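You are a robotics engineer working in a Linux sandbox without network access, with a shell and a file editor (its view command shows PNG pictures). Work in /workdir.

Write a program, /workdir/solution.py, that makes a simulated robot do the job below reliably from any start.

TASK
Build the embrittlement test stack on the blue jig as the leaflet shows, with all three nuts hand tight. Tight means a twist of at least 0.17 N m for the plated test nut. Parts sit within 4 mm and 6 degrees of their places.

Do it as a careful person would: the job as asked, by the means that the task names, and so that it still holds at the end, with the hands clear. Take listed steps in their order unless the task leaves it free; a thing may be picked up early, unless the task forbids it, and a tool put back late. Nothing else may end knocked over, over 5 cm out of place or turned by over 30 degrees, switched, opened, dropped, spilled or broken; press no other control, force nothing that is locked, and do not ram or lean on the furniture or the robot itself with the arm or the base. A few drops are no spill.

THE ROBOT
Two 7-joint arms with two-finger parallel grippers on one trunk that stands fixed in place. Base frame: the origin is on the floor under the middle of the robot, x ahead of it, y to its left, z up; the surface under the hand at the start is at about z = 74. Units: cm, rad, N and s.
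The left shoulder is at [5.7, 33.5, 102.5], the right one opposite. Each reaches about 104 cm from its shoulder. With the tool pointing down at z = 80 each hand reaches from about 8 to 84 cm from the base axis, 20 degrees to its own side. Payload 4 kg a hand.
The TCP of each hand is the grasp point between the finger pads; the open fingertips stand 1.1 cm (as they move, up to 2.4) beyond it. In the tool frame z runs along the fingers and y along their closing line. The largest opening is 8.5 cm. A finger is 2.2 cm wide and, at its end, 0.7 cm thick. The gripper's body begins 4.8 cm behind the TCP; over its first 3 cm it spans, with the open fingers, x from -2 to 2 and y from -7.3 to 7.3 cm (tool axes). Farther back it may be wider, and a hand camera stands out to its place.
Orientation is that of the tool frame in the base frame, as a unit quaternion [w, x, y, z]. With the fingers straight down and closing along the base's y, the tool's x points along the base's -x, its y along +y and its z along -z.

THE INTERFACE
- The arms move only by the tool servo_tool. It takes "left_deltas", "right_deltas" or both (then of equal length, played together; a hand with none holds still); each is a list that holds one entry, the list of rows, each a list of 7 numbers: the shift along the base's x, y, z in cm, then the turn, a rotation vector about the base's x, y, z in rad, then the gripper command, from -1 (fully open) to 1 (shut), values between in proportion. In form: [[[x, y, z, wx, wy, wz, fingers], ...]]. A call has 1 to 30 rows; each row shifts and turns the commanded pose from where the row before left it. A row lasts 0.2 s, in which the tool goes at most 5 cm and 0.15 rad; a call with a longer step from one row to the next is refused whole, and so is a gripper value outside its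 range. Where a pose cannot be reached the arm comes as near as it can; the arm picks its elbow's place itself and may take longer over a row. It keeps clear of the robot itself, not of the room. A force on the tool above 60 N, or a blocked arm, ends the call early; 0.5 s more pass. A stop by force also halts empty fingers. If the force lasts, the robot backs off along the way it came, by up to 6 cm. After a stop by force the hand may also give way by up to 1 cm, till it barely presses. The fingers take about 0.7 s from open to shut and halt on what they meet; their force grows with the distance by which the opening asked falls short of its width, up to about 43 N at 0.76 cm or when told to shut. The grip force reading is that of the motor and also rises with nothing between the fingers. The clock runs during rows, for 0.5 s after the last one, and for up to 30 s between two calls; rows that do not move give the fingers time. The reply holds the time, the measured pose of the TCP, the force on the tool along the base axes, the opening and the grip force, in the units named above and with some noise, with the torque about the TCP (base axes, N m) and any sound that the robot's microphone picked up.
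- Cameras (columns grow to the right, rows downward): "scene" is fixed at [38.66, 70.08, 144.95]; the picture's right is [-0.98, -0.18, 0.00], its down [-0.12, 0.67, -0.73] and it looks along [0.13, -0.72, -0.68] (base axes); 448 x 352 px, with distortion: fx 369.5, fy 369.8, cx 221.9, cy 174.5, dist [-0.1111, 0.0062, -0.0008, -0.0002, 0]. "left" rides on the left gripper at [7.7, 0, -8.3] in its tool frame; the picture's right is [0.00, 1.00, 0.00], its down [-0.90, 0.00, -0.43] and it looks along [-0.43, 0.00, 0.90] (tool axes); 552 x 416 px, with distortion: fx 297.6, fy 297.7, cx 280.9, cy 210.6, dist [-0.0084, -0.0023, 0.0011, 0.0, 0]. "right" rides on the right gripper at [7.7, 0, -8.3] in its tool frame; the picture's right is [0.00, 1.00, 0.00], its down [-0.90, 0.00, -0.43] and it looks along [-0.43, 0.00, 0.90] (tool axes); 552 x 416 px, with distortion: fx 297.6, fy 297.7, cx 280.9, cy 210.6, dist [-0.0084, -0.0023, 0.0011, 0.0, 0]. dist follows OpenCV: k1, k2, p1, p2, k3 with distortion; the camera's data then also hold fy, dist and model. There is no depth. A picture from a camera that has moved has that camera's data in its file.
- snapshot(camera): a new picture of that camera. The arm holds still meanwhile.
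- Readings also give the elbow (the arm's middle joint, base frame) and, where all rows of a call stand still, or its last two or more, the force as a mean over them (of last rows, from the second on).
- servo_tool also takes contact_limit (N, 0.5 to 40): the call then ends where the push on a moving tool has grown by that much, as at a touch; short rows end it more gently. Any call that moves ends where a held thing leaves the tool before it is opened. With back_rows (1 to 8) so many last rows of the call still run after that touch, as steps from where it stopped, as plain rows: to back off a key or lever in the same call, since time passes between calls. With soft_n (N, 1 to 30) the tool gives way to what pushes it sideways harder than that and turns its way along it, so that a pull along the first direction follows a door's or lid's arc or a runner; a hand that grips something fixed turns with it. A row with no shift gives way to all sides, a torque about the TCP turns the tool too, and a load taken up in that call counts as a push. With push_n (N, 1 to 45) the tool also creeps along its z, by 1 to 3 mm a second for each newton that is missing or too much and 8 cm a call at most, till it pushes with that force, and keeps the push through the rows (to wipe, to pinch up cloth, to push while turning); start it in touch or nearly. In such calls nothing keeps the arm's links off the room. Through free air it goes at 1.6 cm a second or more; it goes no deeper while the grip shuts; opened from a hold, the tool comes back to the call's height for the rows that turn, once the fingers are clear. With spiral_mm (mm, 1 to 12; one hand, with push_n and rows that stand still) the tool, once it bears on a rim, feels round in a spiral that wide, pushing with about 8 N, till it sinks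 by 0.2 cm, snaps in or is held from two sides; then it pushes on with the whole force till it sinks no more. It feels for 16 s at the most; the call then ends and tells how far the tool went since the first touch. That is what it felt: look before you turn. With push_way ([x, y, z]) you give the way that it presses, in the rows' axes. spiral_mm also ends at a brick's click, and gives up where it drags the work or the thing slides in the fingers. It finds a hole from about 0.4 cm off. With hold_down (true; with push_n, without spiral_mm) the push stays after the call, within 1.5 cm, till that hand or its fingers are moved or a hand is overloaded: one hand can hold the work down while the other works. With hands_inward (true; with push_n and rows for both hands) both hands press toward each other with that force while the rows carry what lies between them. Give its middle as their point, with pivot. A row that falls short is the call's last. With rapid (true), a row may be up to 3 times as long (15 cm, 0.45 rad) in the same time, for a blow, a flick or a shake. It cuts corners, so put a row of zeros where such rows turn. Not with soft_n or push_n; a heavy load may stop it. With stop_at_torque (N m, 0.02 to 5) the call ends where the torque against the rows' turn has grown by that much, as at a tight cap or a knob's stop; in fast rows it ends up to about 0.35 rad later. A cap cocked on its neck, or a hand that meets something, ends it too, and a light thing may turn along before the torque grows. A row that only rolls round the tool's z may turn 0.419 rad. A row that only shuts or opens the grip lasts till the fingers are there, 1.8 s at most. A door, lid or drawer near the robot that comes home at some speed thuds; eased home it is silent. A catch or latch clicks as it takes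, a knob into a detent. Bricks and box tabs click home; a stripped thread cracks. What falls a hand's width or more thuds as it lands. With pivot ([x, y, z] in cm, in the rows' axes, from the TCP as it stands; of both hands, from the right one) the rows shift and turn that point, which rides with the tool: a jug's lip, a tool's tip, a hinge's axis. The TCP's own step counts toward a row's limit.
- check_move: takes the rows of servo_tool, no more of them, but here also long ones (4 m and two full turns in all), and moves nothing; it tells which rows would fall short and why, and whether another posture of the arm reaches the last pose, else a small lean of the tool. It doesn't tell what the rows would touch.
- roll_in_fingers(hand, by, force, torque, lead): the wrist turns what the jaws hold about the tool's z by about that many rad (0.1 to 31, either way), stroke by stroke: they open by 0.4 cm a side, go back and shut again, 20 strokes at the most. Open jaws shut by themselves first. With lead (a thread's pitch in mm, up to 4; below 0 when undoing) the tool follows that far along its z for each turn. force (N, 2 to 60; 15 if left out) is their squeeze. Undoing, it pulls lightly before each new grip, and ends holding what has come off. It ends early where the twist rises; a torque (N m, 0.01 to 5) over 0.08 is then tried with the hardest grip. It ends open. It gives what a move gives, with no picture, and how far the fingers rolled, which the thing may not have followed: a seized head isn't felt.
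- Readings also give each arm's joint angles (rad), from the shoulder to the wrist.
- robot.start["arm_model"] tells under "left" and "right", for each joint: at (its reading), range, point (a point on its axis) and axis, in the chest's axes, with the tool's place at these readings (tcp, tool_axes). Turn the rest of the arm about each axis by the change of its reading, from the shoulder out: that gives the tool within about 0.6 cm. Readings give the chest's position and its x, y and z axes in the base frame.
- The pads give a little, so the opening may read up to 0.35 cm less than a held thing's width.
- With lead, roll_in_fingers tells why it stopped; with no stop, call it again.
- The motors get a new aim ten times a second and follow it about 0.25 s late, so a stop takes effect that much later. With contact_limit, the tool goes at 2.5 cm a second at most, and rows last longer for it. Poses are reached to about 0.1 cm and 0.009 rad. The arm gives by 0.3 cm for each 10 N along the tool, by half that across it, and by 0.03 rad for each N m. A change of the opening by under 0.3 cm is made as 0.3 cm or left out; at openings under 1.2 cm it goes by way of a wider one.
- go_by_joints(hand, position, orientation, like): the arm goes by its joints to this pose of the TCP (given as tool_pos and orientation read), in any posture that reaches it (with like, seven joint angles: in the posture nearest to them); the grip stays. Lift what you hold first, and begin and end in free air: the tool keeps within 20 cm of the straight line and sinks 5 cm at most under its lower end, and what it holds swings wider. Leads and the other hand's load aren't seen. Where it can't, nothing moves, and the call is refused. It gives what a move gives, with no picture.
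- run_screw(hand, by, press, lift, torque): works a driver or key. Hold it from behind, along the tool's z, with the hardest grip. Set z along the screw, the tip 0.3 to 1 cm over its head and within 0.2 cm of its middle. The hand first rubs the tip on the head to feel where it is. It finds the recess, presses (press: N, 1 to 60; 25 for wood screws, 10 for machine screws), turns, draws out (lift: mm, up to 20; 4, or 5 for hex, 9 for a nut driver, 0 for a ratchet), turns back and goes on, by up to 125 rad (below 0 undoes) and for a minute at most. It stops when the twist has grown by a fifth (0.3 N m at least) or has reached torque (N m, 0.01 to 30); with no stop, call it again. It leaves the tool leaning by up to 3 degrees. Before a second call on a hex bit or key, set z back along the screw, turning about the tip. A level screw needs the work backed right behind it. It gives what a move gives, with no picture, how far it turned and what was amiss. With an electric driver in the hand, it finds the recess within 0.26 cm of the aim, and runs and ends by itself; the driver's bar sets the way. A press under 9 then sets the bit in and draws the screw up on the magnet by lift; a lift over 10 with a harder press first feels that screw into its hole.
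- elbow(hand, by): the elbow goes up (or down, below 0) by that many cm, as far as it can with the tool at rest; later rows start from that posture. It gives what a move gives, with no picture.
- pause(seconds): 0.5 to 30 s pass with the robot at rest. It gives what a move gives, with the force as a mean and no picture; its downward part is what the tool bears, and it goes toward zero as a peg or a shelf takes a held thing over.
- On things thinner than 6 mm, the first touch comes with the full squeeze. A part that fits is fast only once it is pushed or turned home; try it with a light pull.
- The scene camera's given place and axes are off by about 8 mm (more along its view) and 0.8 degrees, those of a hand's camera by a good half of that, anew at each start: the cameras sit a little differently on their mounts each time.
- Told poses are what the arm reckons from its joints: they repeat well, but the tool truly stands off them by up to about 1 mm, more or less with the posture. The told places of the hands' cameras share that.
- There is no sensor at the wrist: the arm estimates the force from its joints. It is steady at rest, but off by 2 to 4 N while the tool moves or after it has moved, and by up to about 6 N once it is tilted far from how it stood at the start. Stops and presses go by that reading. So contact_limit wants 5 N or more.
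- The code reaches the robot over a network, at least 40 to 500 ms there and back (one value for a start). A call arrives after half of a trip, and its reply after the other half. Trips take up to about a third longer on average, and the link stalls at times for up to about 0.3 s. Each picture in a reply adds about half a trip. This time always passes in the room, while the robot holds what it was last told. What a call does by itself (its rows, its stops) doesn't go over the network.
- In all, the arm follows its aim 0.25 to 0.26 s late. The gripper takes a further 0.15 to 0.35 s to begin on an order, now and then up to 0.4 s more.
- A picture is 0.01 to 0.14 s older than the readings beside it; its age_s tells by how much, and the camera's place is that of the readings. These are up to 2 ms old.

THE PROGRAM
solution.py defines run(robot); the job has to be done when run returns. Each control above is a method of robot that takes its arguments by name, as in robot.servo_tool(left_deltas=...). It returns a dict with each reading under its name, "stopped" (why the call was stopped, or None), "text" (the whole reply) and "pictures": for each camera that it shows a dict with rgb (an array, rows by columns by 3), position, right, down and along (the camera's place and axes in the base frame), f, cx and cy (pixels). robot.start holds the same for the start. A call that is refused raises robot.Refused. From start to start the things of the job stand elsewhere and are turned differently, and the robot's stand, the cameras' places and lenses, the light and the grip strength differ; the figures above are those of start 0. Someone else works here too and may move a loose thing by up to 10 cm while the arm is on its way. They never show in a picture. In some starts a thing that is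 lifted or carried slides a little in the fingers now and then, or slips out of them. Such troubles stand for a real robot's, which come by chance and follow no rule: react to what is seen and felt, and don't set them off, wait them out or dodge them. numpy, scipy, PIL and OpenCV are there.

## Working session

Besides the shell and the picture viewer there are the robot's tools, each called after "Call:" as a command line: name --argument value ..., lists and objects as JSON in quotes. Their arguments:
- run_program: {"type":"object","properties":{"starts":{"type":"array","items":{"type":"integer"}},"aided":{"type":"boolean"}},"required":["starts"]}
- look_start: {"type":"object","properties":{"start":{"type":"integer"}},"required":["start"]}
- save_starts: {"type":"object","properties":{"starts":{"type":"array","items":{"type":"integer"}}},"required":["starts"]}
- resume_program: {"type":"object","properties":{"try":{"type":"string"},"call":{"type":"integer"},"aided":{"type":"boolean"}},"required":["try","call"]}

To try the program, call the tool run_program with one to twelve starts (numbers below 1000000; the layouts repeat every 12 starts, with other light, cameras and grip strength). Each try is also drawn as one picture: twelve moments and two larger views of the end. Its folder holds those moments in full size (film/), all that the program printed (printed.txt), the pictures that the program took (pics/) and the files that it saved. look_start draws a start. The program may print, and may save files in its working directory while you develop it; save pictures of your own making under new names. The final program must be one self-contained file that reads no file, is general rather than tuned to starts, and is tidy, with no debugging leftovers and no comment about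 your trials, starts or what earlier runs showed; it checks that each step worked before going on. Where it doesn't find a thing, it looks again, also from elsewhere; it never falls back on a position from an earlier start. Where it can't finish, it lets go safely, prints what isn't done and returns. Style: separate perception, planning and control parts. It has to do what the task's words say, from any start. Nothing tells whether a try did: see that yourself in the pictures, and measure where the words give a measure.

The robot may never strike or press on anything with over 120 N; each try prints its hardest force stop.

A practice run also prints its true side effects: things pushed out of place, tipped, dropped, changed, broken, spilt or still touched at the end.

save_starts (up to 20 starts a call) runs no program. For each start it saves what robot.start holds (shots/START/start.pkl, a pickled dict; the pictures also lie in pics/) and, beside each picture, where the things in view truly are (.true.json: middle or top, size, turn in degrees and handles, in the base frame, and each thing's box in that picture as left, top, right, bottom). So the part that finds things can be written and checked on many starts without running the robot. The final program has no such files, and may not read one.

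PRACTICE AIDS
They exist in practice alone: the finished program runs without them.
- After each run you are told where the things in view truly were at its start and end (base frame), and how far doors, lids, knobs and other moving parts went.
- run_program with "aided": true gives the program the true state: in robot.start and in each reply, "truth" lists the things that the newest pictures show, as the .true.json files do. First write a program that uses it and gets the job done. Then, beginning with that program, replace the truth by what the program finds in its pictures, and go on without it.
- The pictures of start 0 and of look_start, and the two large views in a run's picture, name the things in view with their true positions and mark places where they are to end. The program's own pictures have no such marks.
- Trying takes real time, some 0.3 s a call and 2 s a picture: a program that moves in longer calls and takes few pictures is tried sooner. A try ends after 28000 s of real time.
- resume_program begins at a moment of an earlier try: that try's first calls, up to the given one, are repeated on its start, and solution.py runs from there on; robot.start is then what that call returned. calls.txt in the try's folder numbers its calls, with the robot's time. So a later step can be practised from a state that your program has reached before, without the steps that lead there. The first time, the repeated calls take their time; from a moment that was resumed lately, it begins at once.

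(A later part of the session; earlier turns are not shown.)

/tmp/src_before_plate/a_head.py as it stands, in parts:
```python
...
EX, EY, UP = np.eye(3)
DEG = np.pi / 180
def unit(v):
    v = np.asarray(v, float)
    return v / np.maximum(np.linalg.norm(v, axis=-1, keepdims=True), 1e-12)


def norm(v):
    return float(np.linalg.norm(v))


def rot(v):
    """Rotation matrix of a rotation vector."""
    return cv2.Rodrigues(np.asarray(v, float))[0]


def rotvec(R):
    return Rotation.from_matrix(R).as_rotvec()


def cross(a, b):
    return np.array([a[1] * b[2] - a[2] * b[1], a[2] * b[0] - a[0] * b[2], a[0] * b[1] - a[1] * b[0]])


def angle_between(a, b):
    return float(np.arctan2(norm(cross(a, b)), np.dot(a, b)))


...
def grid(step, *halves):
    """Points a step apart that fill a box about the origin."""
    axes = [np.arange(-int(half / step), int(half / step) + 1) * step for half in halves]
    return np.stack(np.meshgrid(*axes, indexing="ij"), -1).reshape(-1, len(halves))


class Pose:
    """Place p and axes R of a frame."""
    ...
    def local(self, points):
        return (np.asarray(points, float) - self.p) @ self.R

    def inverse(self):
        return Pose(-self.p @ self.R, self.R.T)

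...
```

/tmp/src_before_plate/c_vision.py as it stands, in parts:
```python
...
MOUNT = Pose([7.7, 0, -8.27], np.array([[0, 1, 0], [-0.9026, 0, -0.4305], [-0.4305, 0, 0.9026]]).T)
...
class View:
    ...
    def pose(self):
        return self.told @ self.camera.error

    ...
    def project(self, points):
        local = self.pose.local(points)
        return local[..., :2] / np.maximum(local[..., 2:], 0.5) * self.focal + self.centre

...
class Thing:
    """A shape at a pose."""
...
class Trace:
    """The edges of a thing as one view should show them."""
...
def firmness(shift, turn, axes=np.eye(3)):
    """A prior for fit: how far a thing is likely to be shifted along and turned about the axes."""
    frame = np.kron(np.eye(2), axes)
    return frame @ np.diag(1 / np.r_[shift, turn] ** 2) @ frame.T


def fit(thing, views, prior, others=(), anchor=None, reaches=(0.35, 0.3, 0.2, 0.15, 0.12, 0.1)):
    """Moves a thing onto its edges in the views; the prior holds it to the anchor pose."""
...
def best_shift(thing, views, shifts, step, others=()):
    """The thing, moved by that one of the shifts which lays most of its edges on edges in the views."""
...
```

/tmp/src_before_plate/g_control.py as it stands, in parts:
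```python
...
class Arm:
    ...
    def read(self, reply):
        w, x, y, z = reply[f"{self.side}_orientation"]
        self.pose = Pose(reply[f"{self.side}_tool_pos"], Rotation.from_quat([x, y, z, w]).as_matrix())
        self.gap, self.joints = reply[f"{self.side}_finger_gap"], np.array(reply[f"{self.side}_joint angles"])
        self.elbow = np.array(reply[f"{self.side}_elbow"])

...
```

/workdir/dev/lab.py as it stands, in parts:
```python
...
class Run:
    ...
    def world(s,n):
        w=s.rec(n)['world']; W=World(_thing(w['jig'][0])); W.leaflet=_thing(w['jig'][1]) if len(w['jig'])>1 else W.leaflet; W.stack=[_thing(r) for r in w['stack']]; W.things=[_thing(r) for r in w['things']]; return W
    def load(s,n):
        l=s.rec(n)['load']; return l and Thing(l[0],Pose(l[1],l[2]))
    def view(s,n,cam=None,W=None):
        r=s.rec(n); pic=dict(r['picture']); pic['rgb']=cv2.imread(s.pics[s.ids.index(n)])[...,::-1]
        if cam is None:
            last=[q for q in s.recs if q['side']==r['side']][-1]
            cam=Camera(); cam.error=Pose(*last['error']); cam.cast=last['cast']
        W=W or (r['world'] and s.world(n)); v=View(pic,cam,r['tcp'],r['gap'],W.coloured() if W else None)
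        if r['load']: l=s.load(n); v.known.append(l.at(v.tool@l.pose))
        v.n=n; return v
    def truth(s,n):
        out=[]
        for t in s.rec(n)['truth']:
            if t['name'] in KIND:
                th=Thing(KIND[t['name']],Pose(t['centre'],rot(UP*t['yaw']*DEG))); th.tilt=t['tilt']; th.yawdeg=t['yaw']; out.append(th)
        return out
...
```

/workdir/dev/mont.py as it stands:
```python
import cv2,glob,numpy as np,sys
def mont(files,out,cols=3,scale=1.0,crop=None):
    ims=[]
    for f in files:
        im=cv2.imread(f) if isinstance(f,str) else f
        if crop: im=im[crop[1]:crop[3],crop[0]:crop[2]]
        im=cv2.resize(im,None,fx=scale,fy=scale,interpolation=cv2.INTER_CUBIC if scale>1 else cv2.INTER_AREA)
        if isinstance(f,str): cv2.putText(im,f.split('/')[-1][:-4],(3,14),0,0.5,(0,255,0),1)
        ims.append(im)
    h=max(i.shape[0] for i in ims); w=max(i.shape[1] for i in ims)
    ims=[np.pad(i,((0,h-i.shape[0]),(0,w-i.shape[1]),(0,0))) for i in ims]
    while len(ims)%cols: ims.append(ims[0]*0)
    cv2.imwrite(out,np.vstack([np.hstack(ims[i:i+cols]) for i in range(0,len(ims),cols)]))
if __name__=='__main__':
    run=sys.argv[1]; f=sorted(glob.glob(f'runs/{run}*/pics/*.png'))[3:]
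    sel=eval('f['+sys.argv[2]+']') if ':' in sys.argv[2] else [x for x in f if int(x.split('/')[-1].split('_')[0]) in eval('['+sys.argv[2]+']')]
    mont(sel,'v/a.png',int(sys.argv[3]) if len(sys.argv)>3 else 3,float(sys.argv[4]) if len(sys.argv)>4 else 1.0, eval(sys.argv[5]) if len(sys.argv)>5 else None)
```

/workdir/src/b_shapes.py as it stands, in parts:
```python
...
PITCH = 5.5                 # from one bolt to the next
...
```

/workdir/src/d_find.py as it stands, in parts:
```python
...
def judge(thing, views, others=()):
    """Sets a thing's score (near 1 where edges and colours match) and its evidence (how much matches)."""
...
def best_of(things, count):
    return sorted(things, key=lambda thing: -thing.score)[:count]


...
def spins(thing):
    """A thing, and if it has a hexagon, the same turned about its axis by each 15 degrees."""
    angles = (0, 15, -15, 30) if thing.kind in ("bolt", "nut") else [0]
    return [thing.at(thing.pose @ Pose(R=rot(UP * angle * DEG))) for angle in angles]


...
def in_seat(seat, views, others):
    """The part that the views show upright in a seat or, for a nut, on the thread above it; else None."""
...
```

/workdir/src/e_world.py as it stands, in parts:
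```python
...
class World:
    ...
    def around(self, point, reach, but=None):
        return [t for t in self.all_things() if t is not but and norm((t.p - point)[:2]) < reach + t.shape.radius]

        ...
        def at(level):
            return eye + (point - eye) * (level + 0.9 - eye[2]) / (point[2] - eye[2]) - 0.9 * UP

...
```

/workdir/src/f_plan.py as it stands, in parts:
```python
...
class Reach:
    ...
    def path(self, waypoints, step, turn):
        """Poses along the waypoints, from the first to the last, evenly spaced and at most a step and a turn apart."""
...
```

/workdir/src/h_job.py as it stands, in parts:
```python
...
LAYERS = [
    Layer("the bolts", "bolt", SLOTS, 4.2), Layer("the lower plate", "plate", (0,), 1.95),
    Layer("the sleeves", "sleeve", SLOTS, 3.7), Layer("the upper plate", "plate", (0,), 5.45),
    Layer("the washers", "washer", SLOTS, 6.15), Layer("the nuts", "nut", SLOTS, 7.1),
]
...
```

```bash
cd /workdir/dev && cat > t30.py <<'EOF'
from lab import *
import pickle
cases=[]
for d in sorted(glob.glob('/workdir/runs/01[2-9]*')):
    name=os.path.basename(d)
    if not os.path.exists(d+'/views.pkl') or name[:3] in('016','017','014'): continue
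    r=Run(name); prev=False
    for n in r.ids:
        rec=r.rec(n)
        if rec['load'] and rec['world']:
            l=r.load(n); tr=[t for t in r.truth(n) if t.kind==l.kind]
            first=not prev
            u,_,vt=np.linalg.svd(np.array([rec['picture'][k] for k in ("right","down","along")]).T); tool=Pose(rec['tcp'],u@vt@MOUNT.R.T)
            true=None
            if tr:
                t=min(tr,key=lambda t:norm(t.p-tool(l.p))); true=(tool.local(t.p),t.tilt)
            cases.append((name,n,l.kind,first,true))
            if true and first and (norm(true[0]-l.p)>0.3 or abs(t.tilt-angle_between((tool@l.pose).axis,UP)/DEG)>4 and abs(180-t.tilt-angle_between((tool@l.pose).axis,UP)/DEG)>4): print(name,n,l.kind,'prior',l.p,'true-prior',true[0]-l.p,'tilt true %.0f exp %.0f'%(t.tilt,angle_between((tool@l.pose).axis,UP)/DEG))
        prev=bool(rec['load'])
pickle.dump(cases,open('/tmp/cases.pkl','wb')); print(len(cases),Counter((c[2],c[4] is not None) for c in cases if c[3]))
EOF
python3 t30.py
```

```text
012_start12 120 bolt prior [ 0.04 -0.    3.76] true-prior [-0.11 -0.03 -1.15] tilt true 1 exp 0
012_start12 145 bolt prior [ 0.01 -0.    3.7 ] true-prior [-0.08 -0.07 -1.04] tilt true 1 exp 0
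012_start13 82 bolt prior [-1.21 -0.    3.73] true-prior [-0.54  0.03 -0.06] tilt true 0 exp 0
012_start13 127 bolt prior [0.01 0.   3.75] true-prior [-0.11 -0.04 -0.91] tilt true 0 exp 0
012_start13 152 bolt prior [0.  0.  3.8] true-prior [-0.18  0.03 -0.86] tilt true 1 exp 0
013_start12 90 bolt prior [-0.42  0.    3.14] true-prior [ 0.33 -0.06 -0.18] tilt true 96 exp 94
013_start12 112 bolt prior [ 0.42 -0.    2.21] true-prior [ 0.15 -0.01  0.05] tilt true 8 exp 3
013_start12 137 bolt prior [-1.27  0.    0.93] true-prior [ 0.12 -0.02  0.4 ] tilt true 12 exp 0
013_start12 349 bolt prior [1.09 0.   3.55] true-prior [-0.11 -0.05  0.42] tilt true 4 exp 0
013_start15 258 bolt prior [-0.88 -0.    2.7 ] true-prior [-0.03 -0.03 -0.37] tilt true 90 exp 94
013_start17 130 bolt prior [-2.99  0.    3.19] true-prior [ 0.08  0.01 -0.06] tilt true 98 exp 94
013_start19 273 washer prior [-0.02  0.    1.95] true-prior [ 0.19  0.01 -0.26] tilt true 1 exp 0
015_start24 337 sleeve prior [ 0.39 -0.    2.1 ] true-prior [ 0.06  0.04 -0.44] tilt true 0 exp 0
015_start25 182 bolt prior [0.07 0.   2.61] true-prior [ 0.15  0.03 -0.38] tilt true 2 exp 0
015_start25 317 sleeve prior [0.01 0.   1.74] true-prior [0.43 5.48 7.1 ] tilt true 0 exp 0
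018_start16 177 sleeve prior [ 0.04 -0.    1.84] true-prior [ 0.07 -0.15 -0.24] tilt true 5 exp 0
018_start6 220 sleeve prior [-0.01  0.    1.73] true-prior [ 0.08 -0.05 -0.11] tilt true 5 exp 0
018_start8 414 plate prior [6.31 0.   3.82] true-prior [-12.83  -2.86  -2.98] tilt true 148 exp 0
606 Counter({('bolt', True): 106, ('sleeve', True): 63, ('nut', False): 27, ('plate', True): 24, ('nut', True): 24, ('washer', True): 22, ('bolt', False): 20, ('sleeve', False): 19, ('washer', False): 18, ('plate', False): 12})
```

```bash
cd /workdir/dev && cat > t31.py <<'EOF'
from lab import *
import pickle
cv2.setNumThreads(1)
cases=pickle.load(open('/tmp/cases.pkl','rb'))
def hyp(view,load):
    def best_fit(guesses, prior):
        return max((judge(fit(guess, [view], prior), [view]) for guess in guesses), key=lambda thing: thing.evidence)
    def turned(thing):
        return spins(thing) if thing.kind == "bolt" else [thing]
    tool = view.tool
    expected = load.at(tool @ load.pose)
    spin = 0.15 if load.kind == "bolt" else 0.01
    pitch = 0.02 if load.kind in ("bolt", "plate") else 0.003
    kept = best_fit(turned(expected), firmness([0.15, 0.06, 0.015], [0.003, pitch, spin], tool.R))
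    pivot = Pose(tool([0, 0, 1.5]))
    swung = [pivot.turned(rot(tool.R[:, 1] * angle * DEG)) @ pivot.inverse() @ kept.pose for angle in range(-42, 43, 6)]
    guesses = [best_shift(kept.at(pose), [view], grid(0.15, 1.5, 0, 1.5) @ tool.R.T, 0.15) for pose in swung]
    loose = firmness([0.4, 0.06, 0.4], [0.005, 0.15, spin], tool.R)
    slid = best_fit(turned(best_fit([kept] + best_of(guesses, 3), loose)), loose)
    # across the sight only
    sight=unit(view.pose.p-kept.p); y=tool.R[:,1]; across=unit(cross(y,sight)); A=np.array([across,y,cross(across,y)]).T
    guesses = [best_shift(kept.at(pose), [view], grid(0.1, 0.85, 0, 0) @ A.T, 0.15) for pose in swung[3:-3]]
    loose = firmness([0.4, 0.06, 0.02], [0.005, 0.15, spin], tool.R); loose[:3,:3]=firmness([0.4,0.06,0.02],[1,1,1],A)[:3,:3]
    mid = best_fit(turned(best_fit([kept] + best_of(guesses, 3), loose)), loose)
    return [(tool.local(t.p),rotvec(tool.R.T@t.pose.R@load.pose.R.T)[1]/DEG,t.score,t.evidence) for t in (kept,mid,slid)]
out=[];R={}
part=int(sys.argv[1])
for k,(name,n,kind,first,true) in enumerate(cases):
    if not first or kind=='plate' or name[:3]=='012' or name=='013_start12' or k%2!=part: continue
    if name not in R: R={name:Run(name)}
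    r=R[name]; v=r.view(n); l=r.load(n)
    out.append((name,n,kind,l.p,true,norm(v.tool.p[:2]-r.world(n).jig.p[:2])<9,hyp(v,l)))
pickle.dump(out,open(f'/tmp/hyp{part}.pkl','wb'))
EOF
export OMP_NUM_THREADS=1 OPENBLAS_NUM_THREADS=1; time (python3 t31.py 0 & python3 t31.py 1; wait)
cat > t32.py <<'EOF'
import pickle,numpy as np
np.set_printoptions(precision=2,suppress=True,linewidth=200)
out=sorted(sum((pickle.load(open(f'/tmp/hyp{i}.pkl','rb')) for i in (0,1)),[]),key=lambda o:(o[2],o[0],o[1]))
for name,n,kind,p,true,atjig,H in out:
    ref=true[0] if true else p
    k,m,s=H
    if (max(m[2],s[2])>k[2]+0.1 and max(np.linalg.norm(h[0]-k[0]) for h in (m,s))>0.2) or np.linalg.norm(k[0]-ref)>0.28:
        print(name[2:],n,kind,'J' if atjig else '-','T' if true else '?',' | '.join('%s r%.0f s%.2f e%.1f'%((h[0]-ref)[[0,2]],h[1],h[2],h[3]) for h in H))
for kind in ('bolt','sleeve','washer','nut'):
    E=np.array([[ (h[0]-o[4][0])[[0,2]] for h in o[6]]+[(o[3]-o[4][0])[[0,2]]] for o in out if o[2]==kind and o[4] and np.linalg.norm(o[3]-o[4][0])<1]); print(kind,len(E),'median',np.median(E,0).tolist(),'\n  p90 abs',np.percentile(abs(E),90,0).round(2).tolist())
EOF
python3 t32.py
```

```text
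3_start15 111 bolt - T [-0.17  0.13] r3 s1.12 e4.0 | [-0.18  0.13] r3 s1.16 e3.8 | [-0.44  0.56] r2 s1.36 e5.5
3_start15 258 bolt - T [-0.07  0.37] r-0 s0.60 e0.7 | [-0.25  0.23] r-4 s0.84 e1.8 | [-0.17  0.13] r-4 s0.88 e2.1
3_start17 168 bolt J T [-0.05  0.07] r0 s1.10 e8.1 | [-0.05  0.07] r0 s1.10 e8.0 | [ 0.14 -0.17] r-2 s1.23 e9.4
3_start22 143 bolt - T [0.08 0.01] r-3 s0.99 e8.9 | [0.08 0.23] r-6 s1.08 e10.3 | [-0.01  0.38] r-4 s1.13 e11.3
5_start20 132 bolt - T [-0.14  0.09] r-0 s0.99 e10.4 | [-0.1   0.46] r-9 s1.07 e12.3 | [-0.2   0.35] r-4 s1.13 e12.8
5_start20 153 bolt - T [-0.15  0.12] r-0 s1.15 e4.3 | [-0.15  0.12] r-0 s1.18 e4.6 | [-0.56  0.68] r-1 s1.33 e5.7
5_start25 101 bolt - T [-0.13  0.05] r0 s1.09 e3.1 | [-0.14  0.05] r0 s1.05 e3.0 | [-0.57  0.55] r-0 s1.26 e4.1
5_start25 182 bolt - T [-0.37  0.38] r1 s1.38 e4.8 | [-0.37  0.38] r1 s1.39 e4.8 | [-0.42  0.45] r1 s1.40 e4.9
5_start30 149 bolt - T [-0.2   0.16] r-2 s1.02 e3.2 | [-0.19  0.17] r-2 s1.14 e4.2 | [-0.5   0.57] r-3 s1.27 e5.1
5_start30 226 bolt - T [-0.11  0.01] r-0 s0.73 e2.8 | [0.18 0.18] r7 s0.76 e3.0 | [-0.18  0.27] r1 s0.83 e3.8
5_start30 265 bolt - T [-0.09  0.17] r-0 s1.04 e3.5 | [-0.09  0.17] r-0 s1.04 e3.5 | [-0.49  0.68] r-2 s1.19 e5.0
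8_start8 91 bolt J T [-0.02  0.04] r1 s1.04 e8.0 | [-0.03  0.04] r1 s1.05 e8.2 | [ 0.13 -0.18] r-1 s1.15 e9.1
8_start8 111 bolt J T [-0.01 -0.04] r1 s1.01 e8.0 | [-0.01 -0.05] r1 s1.03 e8.3 | [ 0.18 -0.31] r-2 s1.13 e9.4
3_start14 313 nut J T [ 0.16 -0.27] r-0 s0.65 e2.1 | [ 0.12 -0.24] r-2 s0.75 e3.1 | [-0.06  0.05] r-1 s0.72 e3.0
3_start14 343 nut - T [-0.15  0.02] r0 s0.95 e2.5 | [-0.23 -0.01] r-6 s1.01 e3.9 | [-0.41  0.35] r-3 s1.06 e3.1
3_start14 394 nut J T [-0.01 -0.01] r-0 s0.60 e1.6 | [-0.05  0.01] r-2 s0.67 e2.4 | [-0.22  0.21] r-3 s0.71 e2.9
3_start17 385 nut - T [-0.13  0.15] r-0 s0.60 e1.6 | [-0.15  0.17] r-2 s0.63 e2.0 | [-1.04  0.92] r-20 s0.79 e3.1
3_start22 390 nut J T [ 0.03 -0.09] r-0 s0.58 e1.4 | [-0.01 -0.06] r-1 s0.62 e1.8 | [-0.16  0.13] r-2 s0.69 e2.7
9_start100 294 nut J ? [ 0.01 -0.  ] r-0 s0.57 e1.3 | [-0.01 -0.02] r-2 s0.66 e2.3 | [-1.63  1.46] r-39 s0.73 e2.6
9_start100 362 nut J ? [-0.04 -0.  ] r-0 s0.60 e1.6 | [-0.06  0.01] r-1 s0.65 e2.1 | [-1.62  1.6 ] r-28 s0.70 e2.4
9_start101 352 nut J ? [0.15 0.01] r-0 s0.63 e1.9 | [0.13 0.05] r0 s0.66 e2.2 | [-0.09  0.36] r-1 s0.73 e3.1
9_start103 359 nut J ? [ 0.01 -0.  ] r-0 s0.53 e0.8 | [-0.01  0.01] r-1 s0.55 e1.1 | [ 0.31 -0.34] r2 s0.63 e1.9
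9_start103 485 nut J ? [ 0. -0.] r-0 s0.55 e1.1 | [-0.45 -0.23] r-28 s0.72 e2.4 | [-1.47  1.39] r-25 s0.62 e2.0
9_start105 309 nut J ? [0.04 0.  ] r-0 s0.63 e1.9 | [0.01 0.01] r-2 s0.70 e2.7 | [ 0.42 -0.45] r2 s0.73 e2.9
3_start15 392 sleeve J T [ 0.15 -0.12] r-0 s0.89 e5.7 | [ 0.09 -0.08] r-2 s0.99 e7.0 | [-0.05  0.07] r-2 s1.06 e8.1
3_start17 242 sleeve J T [-0.01 -0.04] r-0 s1.03 e7.0 | [-0.03 -0.03] r-1 s1.06 e7.6 | [-0.26  0.24] r-2 s1.16 e8.9
5_start24 337 sleeve - T [-0.29  0.43] r0 s0.93 e4.9 | [-0.03  0.38] r12 s1.08 e6.5 | [0.1  0.14] r10 s1.25 e8.2
5_start25 317 sleeve J T [-0.51 -7.1 ] r-0 s0.99 e7.3 | [-0.54 -7.09] r-1 s1.07 e8.3 | [-0.6  -7.03] r-2 s1.09 e8.6
5_start30 470 sleeve J T [-0.14  0.24] r-0 s0.98 e7.3 | [-0.15  0.21] r-1 s1.05 e8.2 | [-0.04  0.09] r-1 s1.07 e8.5
5_start33 321 sleeve - T [-0.14  0.12] r-0 s1.13 e7.2 | [-0.24  0.03] r-7 s1.22 e8.2 | [-0.23 -0.19] r-13 s1.28 e8.6
8_start1 242 sleeve J T [-0.14 -0.03] r-0 s0.90 e5.4 | [-0.16 -0.01] r-2 s1.01 e6.9 | [-0.28  0.13] r-2 s1.08 e7.9
8_start16 177 sleeve J T [-0.14  0.25] r0 s0.83 e4.8 | [-0.13  0.24] r6 s0.97 e6.4 | [-0.09  0.18] r7 s0.97 e6.3
8_start6 260 sleeve J T [-0.24  0.14] r0 s0.95 e6.8 | [-0.21  0.13] r2 s0.94 e6.8 | [-0.04 -0.03] r3 s1.00 e7.5
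9_start101 229 sleeve J ? [0.04 0.01] r0 s0.62 e2.2 | [0.07 0.06] r2 s0.80 e4.3 | [-0.14  0.28] r1 s0.95 e6.2
3_start19 273 washer J T [-0.17  0.25] r-0 s0.67 e2.4 | [-0.19  0.23] r-4 s0.82 e4.2 | [ 0.1  -0.18] r-0 s0.89 e4.7
3_start22 290 washer J T [-0.03 -0.02] r-0 s0.76 e3.4 | [-0.02 -0.05] r-2 s0.84 e4.4 | [ 0.1 -0.2] r-0 s0.86 e4.4
bolt 75 median [[-0.03324423663473197, 0.04403458869212473], [-0.029962109801162443, 0.042064336202296104], [0.0036620391724085932, -0.025808821961030848], [-0.004587952705125138, 0.045594476686033225]] 
  p90 abs [[0.14, 0.15], [0.15, 0.17], [0.37, 0.43], [0.11, 0.15]]
sleeve 56 median [[-0.03411184161801413, 0.045426135988544725], [-0.05459508282271859, 0.04078512902346687], [-0.06511656518021444, 0.05667572264208354], [-0.005681815021112551, 0.046352329578012164]] 
  p90 abs [[0.15, 0.13], [0.14, 0.13], [0.17, 0.19], [0.14, 0.13]]
washer 19 median [[-0.019016106531861147, 0.043547692606665134], [-0.01519131247693814, 0.04369519031455815], [0.059658193583758914, -0.06662307399323963], [-0.0036591244027185943, 0.05048560462471752]] 
  p90 abs [[0.08, 0.12], [0.08, 0.11], [0.18, 0.31], [0.08, 0.13]]
nut 24 median [[-0.04087902992302243, 0.02021297981020742], [-0.06764910791175766, 0.025732245808895327], [-0.07127435237182998, 0.0572847352529664], [-0.01178320584405669, 0.01967389359441518]] 
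  p90 abs [[0.12, 0.1], [0.11, 0.1], [0.22, 0.25], [0.08, 0.1]]
real	0m23.838s
user	0m44.080s
sys	0m1.569s
```

```bash
cd /workdir && cat > solution.py <<'EOF'
import numpy as np
def run(robot):
    def show(tag,r): print(tag,r['t'],r['left_tool_pos'],r['left_orientation'],'gap',r['left_finger_gap'],'F',r['left_contact_force'],r['stopped'],[v for k,v in r.items() if 'since' in k])
    def go(tag,rows,**k): r=robot.servo_tool(left_deltas=[rows],**k); show(tag,r); return r
    show('start',robot.start)
    z=[0.]*6+[1.]
    go('push',[z]*5,push_n=10.0,push_way=[0.,0.,-1.])
    go('push',[z]*10,push_n=10.0,push_way=[0.,0.,-1.])
    go('push soft',[z]*10,push_n=10.0,push_way=[0.,0.,-1.],soft_n=2.0)
    go('spiral 2',[z]*3,push_n=10.0,push_way=[0.,0.,-1.],spiral_mm=2.0)
    for i in range(5): go('up',[[0,0,0.2,0,0,0,1.],z,z,z])
    go('pull',[[0,0,0.3,0,0,0,1.]]*4,contact_limit=5.0)
    r=robot.snapshot(camera='left')
    for t in r.get('truth',[]):
        if 'nut' in t['name'] or 'bolt' in t['name'] or 'plate' in t['name']: print(t['name'],t['centre'],t['tilt'])
EOF
```

```text
(no output)
```

Call:
resume_program --try "runs/019_start103" --call 361 --aided true

```text
start 103: the program ran to its end; ended at 663 s after 11 calls; force stops 0; side effects: preload nut1 is still touched; picture: runs/020_start103/film.png
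truly, at the start (base frame, cm): hardened plate middle [69.5, 20.0, 76.3], turned -90.0 degrees; hardened plate middle [69.5, 0.0, 76.3], turned -90.0 degrees; plated test bolt middle [63.2, 25.0, 78.7], turned -117.0 degrees; spacer sleeve middle [69.7, 33.4, 76.2], turned -76.0 degrees; hardened washer middle [58.0, -5.5, 76.0], turned -90.0 degrees; plated test bolt middle [44.2, 44.4, 77.7], turned 120.0 degrees; spacer sleeve middle [78.3, 34.2, 76.2], turned -144.0 degrees; hardened washer middle [58.0, -12.0, 76.0], turned -90.0 degrees; plated test bolt middle [72.9, 46.0, 77.7], turned -32.0 degrees; spacer sleeve middle [75.7, 21.3, 76.2], turned 43.0 degrees; hardened washer middle [58.0, -18.5, 76.0], turned -90.0 degrees; plated test nut middle [74.8, -18.2, 75.7], turned -90.0 degrees; plated test nut middle [56.2, -24.6, 74.7], turned 11.0 degrees; plated test nut middle [70.5, -24.4, 75.2], turned -7.0 degrees; bolt jig middle [59.5, 10.0, 76.3], turned -90.0 degrees; beige kit board middle [66.5, 10.0, 75.0], turned -90.0 degrees
truly, at the end (base frame, cm): hardened plate middle [59.5, 10.0, 81.8], turned -90.0 degrees; hardened plate middle [59.5, 10.0, 78.3], turned -90.0 degrees; plated test bolt middle [59.5, 4.5, 80.5], turned -151.0 degrees; spacer sleeve middle [59.4, 10.0, 80.0], turned -107.0 degrees; hardened washer middle [59.5, 4.6, 82.5], turned -77.0 degrees; plated test bolt middle [59.5, 15.5, 80.5], turned 90.0 degrees; spacer sleeve middle [59.5, 4.5, 80.0], turned 180.0 degrees; hardened washer middle [59.5, 15.5, 82.5], turned -74.0 degrees; plated test bolt middle [59.5, 10.0, 80.5], turned -32.0 degrees; spacer sleeve middle [59.5, 15.5, 80.0], turned 57.0 degrees; hardened washer middle [59.5, 10.1, 82.5], turned -77.0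 degrees; plated test nut middle [74.8, -18.2, 75.7], turned -90.0 degrees; plated test nut middle [59.3, 10.1, 86.2], turned 45.0 degrees; plated test nut middle [70.5, -24.4, 75.2], turned -7.0 degrees; bolt jig middle [59.5, 10.0, 76.3], turned -90.0 degrees; beige kit board middle [66.5, 10.0, 75.0], turned -90.0 degrees
start 631.2 [59.79, 10.04, 86.94] [0.017, -0.13, 0.991, 0.001] gap 2.42 F [0.7, 0.6, 1.6] stopped in row 4 (left hand): the force on the tool changed by as much as was asked; the commanded pose now lies on the row's line, as far along as the tool got []
push 632.8 [59.78, 10.02, 86.94] [0.019, -0.13, 0.991, 0.0] gap 2.42 F [0.0, 1.0, 9.2] None []
push 635.3 [59.8, 10.0, 86.94] [0.019, -0.13, 0.991, 0.0] gap 2.42 F [0.2, 1.2, 9.5] None []
push soft 637.9 [59.82, 9.98, 86.96] [0.019, -0.13, 0.991, 0.0] gap 2.42 F [-0.5, 1.3, 10.9] None []
spiral 2 654.6 [59.35, 9.94, 86.49] [0.017, -0.124, 0.992, 0.001] gap 2.42 F [2.3, -0.7, 6.6] None [[-0.46, -0.04, -0.46]]
up 656.0 [59.31, 9.95, 86.5] [0.018, -0.129, 0.991, 0.002] gap 2.42 F [4.6, -0.8, 4.1] None []
up 657.3 [59.32, 9.94, 86.5] [0.017, -0.129, 0.991, 0.002] gap 2.42 F [4.0, -0.6, 2.9] None []
up 658.7 [59.3, 9.95, 86.5] [0.017, -0.129, 0.991, 0.001] gap 2.42 F [4.7, -1.2, -1.3] None []
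up 660.0 [59.28, 9.97, 86.51] [0.018, -0.129, 0.991, 0.002] gap 2.42 F [5.2, -1.6, -3.0] None []
up 661.4 [59.16, 10.06, 86.89] [0.014, -0.128, 0.992, 0.003] gap 2.42 F [2.5, -1.8, 1.4] None []
pull 662.7 [59.13, 10.09, 88.1] [0.014, -0.128, 0.992, 0.004] gap 2.42 F [0.0, 0.2, -1.6] None []
hardened plate [59.5, 10.0, 81.8] 0
hardened plate [59.5, 10.0, 78.3] 0
plated test bolt [59.5, 4.5, 80.5] 0
plated test bolt [59.5, 15.5, 80.5] 0
plated test bolt [59.5, 10.0, 80.5] 0
plated test nut [74.8, -18.2, 75.7] 0
plated test nut [59.3, 10.1, 86.2] 0
plated test nut [70.5, -24.4, 75.2] 90
bolt jig [59.5, 10.0, 76.3] 0
```

```bash
cd /workdir/dev && cat > t33.py <<'EOF'
from lab import *
import re
def uncovered(stack):
    return [t for i,t in enumerate(stack) if not any('plate' in (t.kind,o.kind) or norm((o.p-t.p)[:2])<1 for o in stack[i+1:])]
res={}
for d in sorted(glob.glob('/workdir/runs/01[3-9]*')):
    name=os.path.basename(d)
    if not os.path.exists(d+'/views.pkl') or name[:3] in('016','017','014'): continue
    pairs=sorted({tuple(map(int,m)) for m in re.findall(r'in_seat \[(\d+), (\d+)\]',open(d+'/log.txt').read())})
    if not pairs: continue
    r=Run(name)
    for pr in pairs:
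        W=r.world(pr[1]); vs=[r.view(n) for n in pr]
        for t in uncovered(W.stack):
            s=judge(t,vs,W.around(t.p,10,t)).score; p=in_seat(t,vs,W.around(t.p,10,t))
            res.setdefault(t.kind,[]).append((round(float(s),2),p and round(float(p.score),2),name[2:],pr[0]))
for k,v in res.items(): print(k,len(v),sorted(v,key=lambda x:x[0])[:9])
EOF
python3 t33.py
```

```text
bolt 78 [(-0.01, None, '3_start12', 588), (-0.0, None, '3_start12', 213), (0.0, None, '3_start12', 632), (0.05, None, '3_start12', 588), (0.06, None, '3_start12', 632), (0.06, None, '5_start30', 192), (0.12, None, '5_start30', 192), (0.17, None, '3_start12', 219), (0.19, None, '3_start12', 638)]
sleeve 97 [(-0.22, None, '8_start8', 445), (-0.21, None, '8_start8', 445), (-0.21, None, '8_start8', 451), (-0.19, None, '8_start8', 421), (-0.19, None, '8_start8', 451), (-0.19, None, '8_start8', 451), (-0.19, None, '8_start8', 533), (-0.18, None, '8_start16', 318), (-0.18, None, '8_start18', 237)]
washer 12 [(0.23, None, '9_start103', 390), (0.7, 0.9, '5_start20', 409), (0.7, 0.92, '9_start103', 330), (0.72, 1.01, '5_start20', 533), (0.75, 0.77, '5_start20', 533), (0.79, 1.03, '9_start103', 330), (0.8, 0.9, '9_start103', 330), (0.8, 0.95, '9_start103', 390), (0.81, 0.95, '3_start14', 363)]
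nut 2 [(0.86, 0.87, '5_start20', 533), (0.93, 0.97, '3_start14', 363)]
plate 2 [(0.61, 0.83, '3_start15', 354), (0.92, 0.98, '5_start23', 215)]
```

```bash
cd /workdir/dev && cat > t34.py <<'EOF'
from lab import *
import re
def uncovered(stack):
    return [t for i,t in enumerate(stack) if not any('plate' in (t.kind,o.kind) or norm((o.p-t.p)[:2])<1 for o in stack[i+1:])]
res={}; top=[]
for d in sorted(glob.glob('/workdir/runs/01[3-9]*')):
    name=os.path.basename(d)
    if not os.path.exists(d+'/views.pkl') or name[:3] in('016','017','014') or name=='013_start12': continue
    L=re.findall(r"in_seat \[([\d, ]+)\] \('d'.*'s[\d.]+'\)",open(d+'/log.txt').read())
    r=Run(name)
    for s in L:
        pr=[int(x) for x in s.split(',')]
        W=r.world(pr[-1]); vs=[r.view(n) for n in pr]
        # the part just placed
        from_layer=[l for l in LAYERS if sum(t.kind==l.kind and abs(t.p[2]-W.jig.p[2]-l.height)<0.5 for t in W.stack)<len(l.slots)][0]
        seats=[Thing(from_layer.kind,W.jig.pose@Pose([k*PITCH,0,from_layer.height])) for k in from_layer.slots]
        seat=min(seats,key=lambda t:norm(vs[0].project(t.p)-vs[0].centre)); W.stack.append(seat)
        sc=[(judge(t,vs,W.around(t.p,10,t)).score,t.kind) for t in W.stack[:-1] if t.kind!='plate']
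        if sc: top.append((round(float(max(sc)[0]),2),name[2:],pr,seat.kind))
        for t in uncovered(W.stack)[:-1]:
            s=judge(t,vs,W.around(t.p,10,t)).score
            res.setdefault(t.kind,[]).append((round(float(s),2),round(Trace(vs[0],t,W.around(t.p,10,t)).share,2),name[2:],pr[0]))
for k,v in res.items(): print(k,len(v),sorted(v,key=lambda x:x[0])[:8])
print(sorted(top)[:10])
EOF
python3 t34.py 2>&1 | sed 's/np.float64//g'
```

```text
bolt 72 [(0.46, (0.84), '3_start22', 174), (0.64, (0.9), '9_start100', 116), (0.73, (0.9), '8_start16', 123), (0.76, (0.9), '9_start100', 116), (0.77, (0.9), '8_start18', 115), (0.83, (0.9), '5_start30', 293), (0.84, (0.9), '8_start16', 101), (0.87, (0.9), '3_start14', 94)]
sleeve 68 [(0.0, (0.09), '3_start19', 195), (0.0, (0.15), '5_start20', 308), (0.23, (0.24), '9_start104', 195), (0.3, (0.18), '5_start33', 307), (0.34, (0.77), '9_start105', 215), (0.37, (0.8), '8_start16', 227), (0.37, (0.23), '8_start8', 293), (0.41, (0.3), '5_start23', 313)]
washer 72 [(0.0, (0.08), '3_start22', 336), (0.38, (0.81), '3_start14', 299), (0.49, (0.78), '3_start17', 371), (0.5, (0.87), '3_start14', 299), (0.5, (0.87), '5_start20', 455), (0.52, (0.8), '5_start20', 476), (0.53, (0.87), '5_start20', 476), (0.57, (0.81), '9_start102', 279)]
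nut 36 [(0.0, (0.08), '3_start22', 443), (0.68, (0.63), '3_start15', 558), (0.74, (1.0), '3_start15', 558), (0.77, (1.0), '3_start17', 438), (0.77, (1.0), '5_start20', 611), (0.82, (1.0), '3_start14', 402), (0.82, (0.42), '3_start14', 425), (0.82, (1.0), '9_start101', 445)]
[(0.41, '3_start22', [296], 'washer'), (0.46, '9_start103', [250], 'washer'), (0.53, '5_start20', [476], 'washer'), (0.54, '9_start100', [240], 'washer'), (0.62, '5_start20', [455], 'washer'), (0.62, '9_start100', [198], 'sleeve'), (0.63, '8_start16', [227], 'sleeve'), (0.65, '9_start101', [296], 'washer'), (0.66, '3_start14', [299], 'washer'), (0.66, '9_start102', [279], 'washer')]
```

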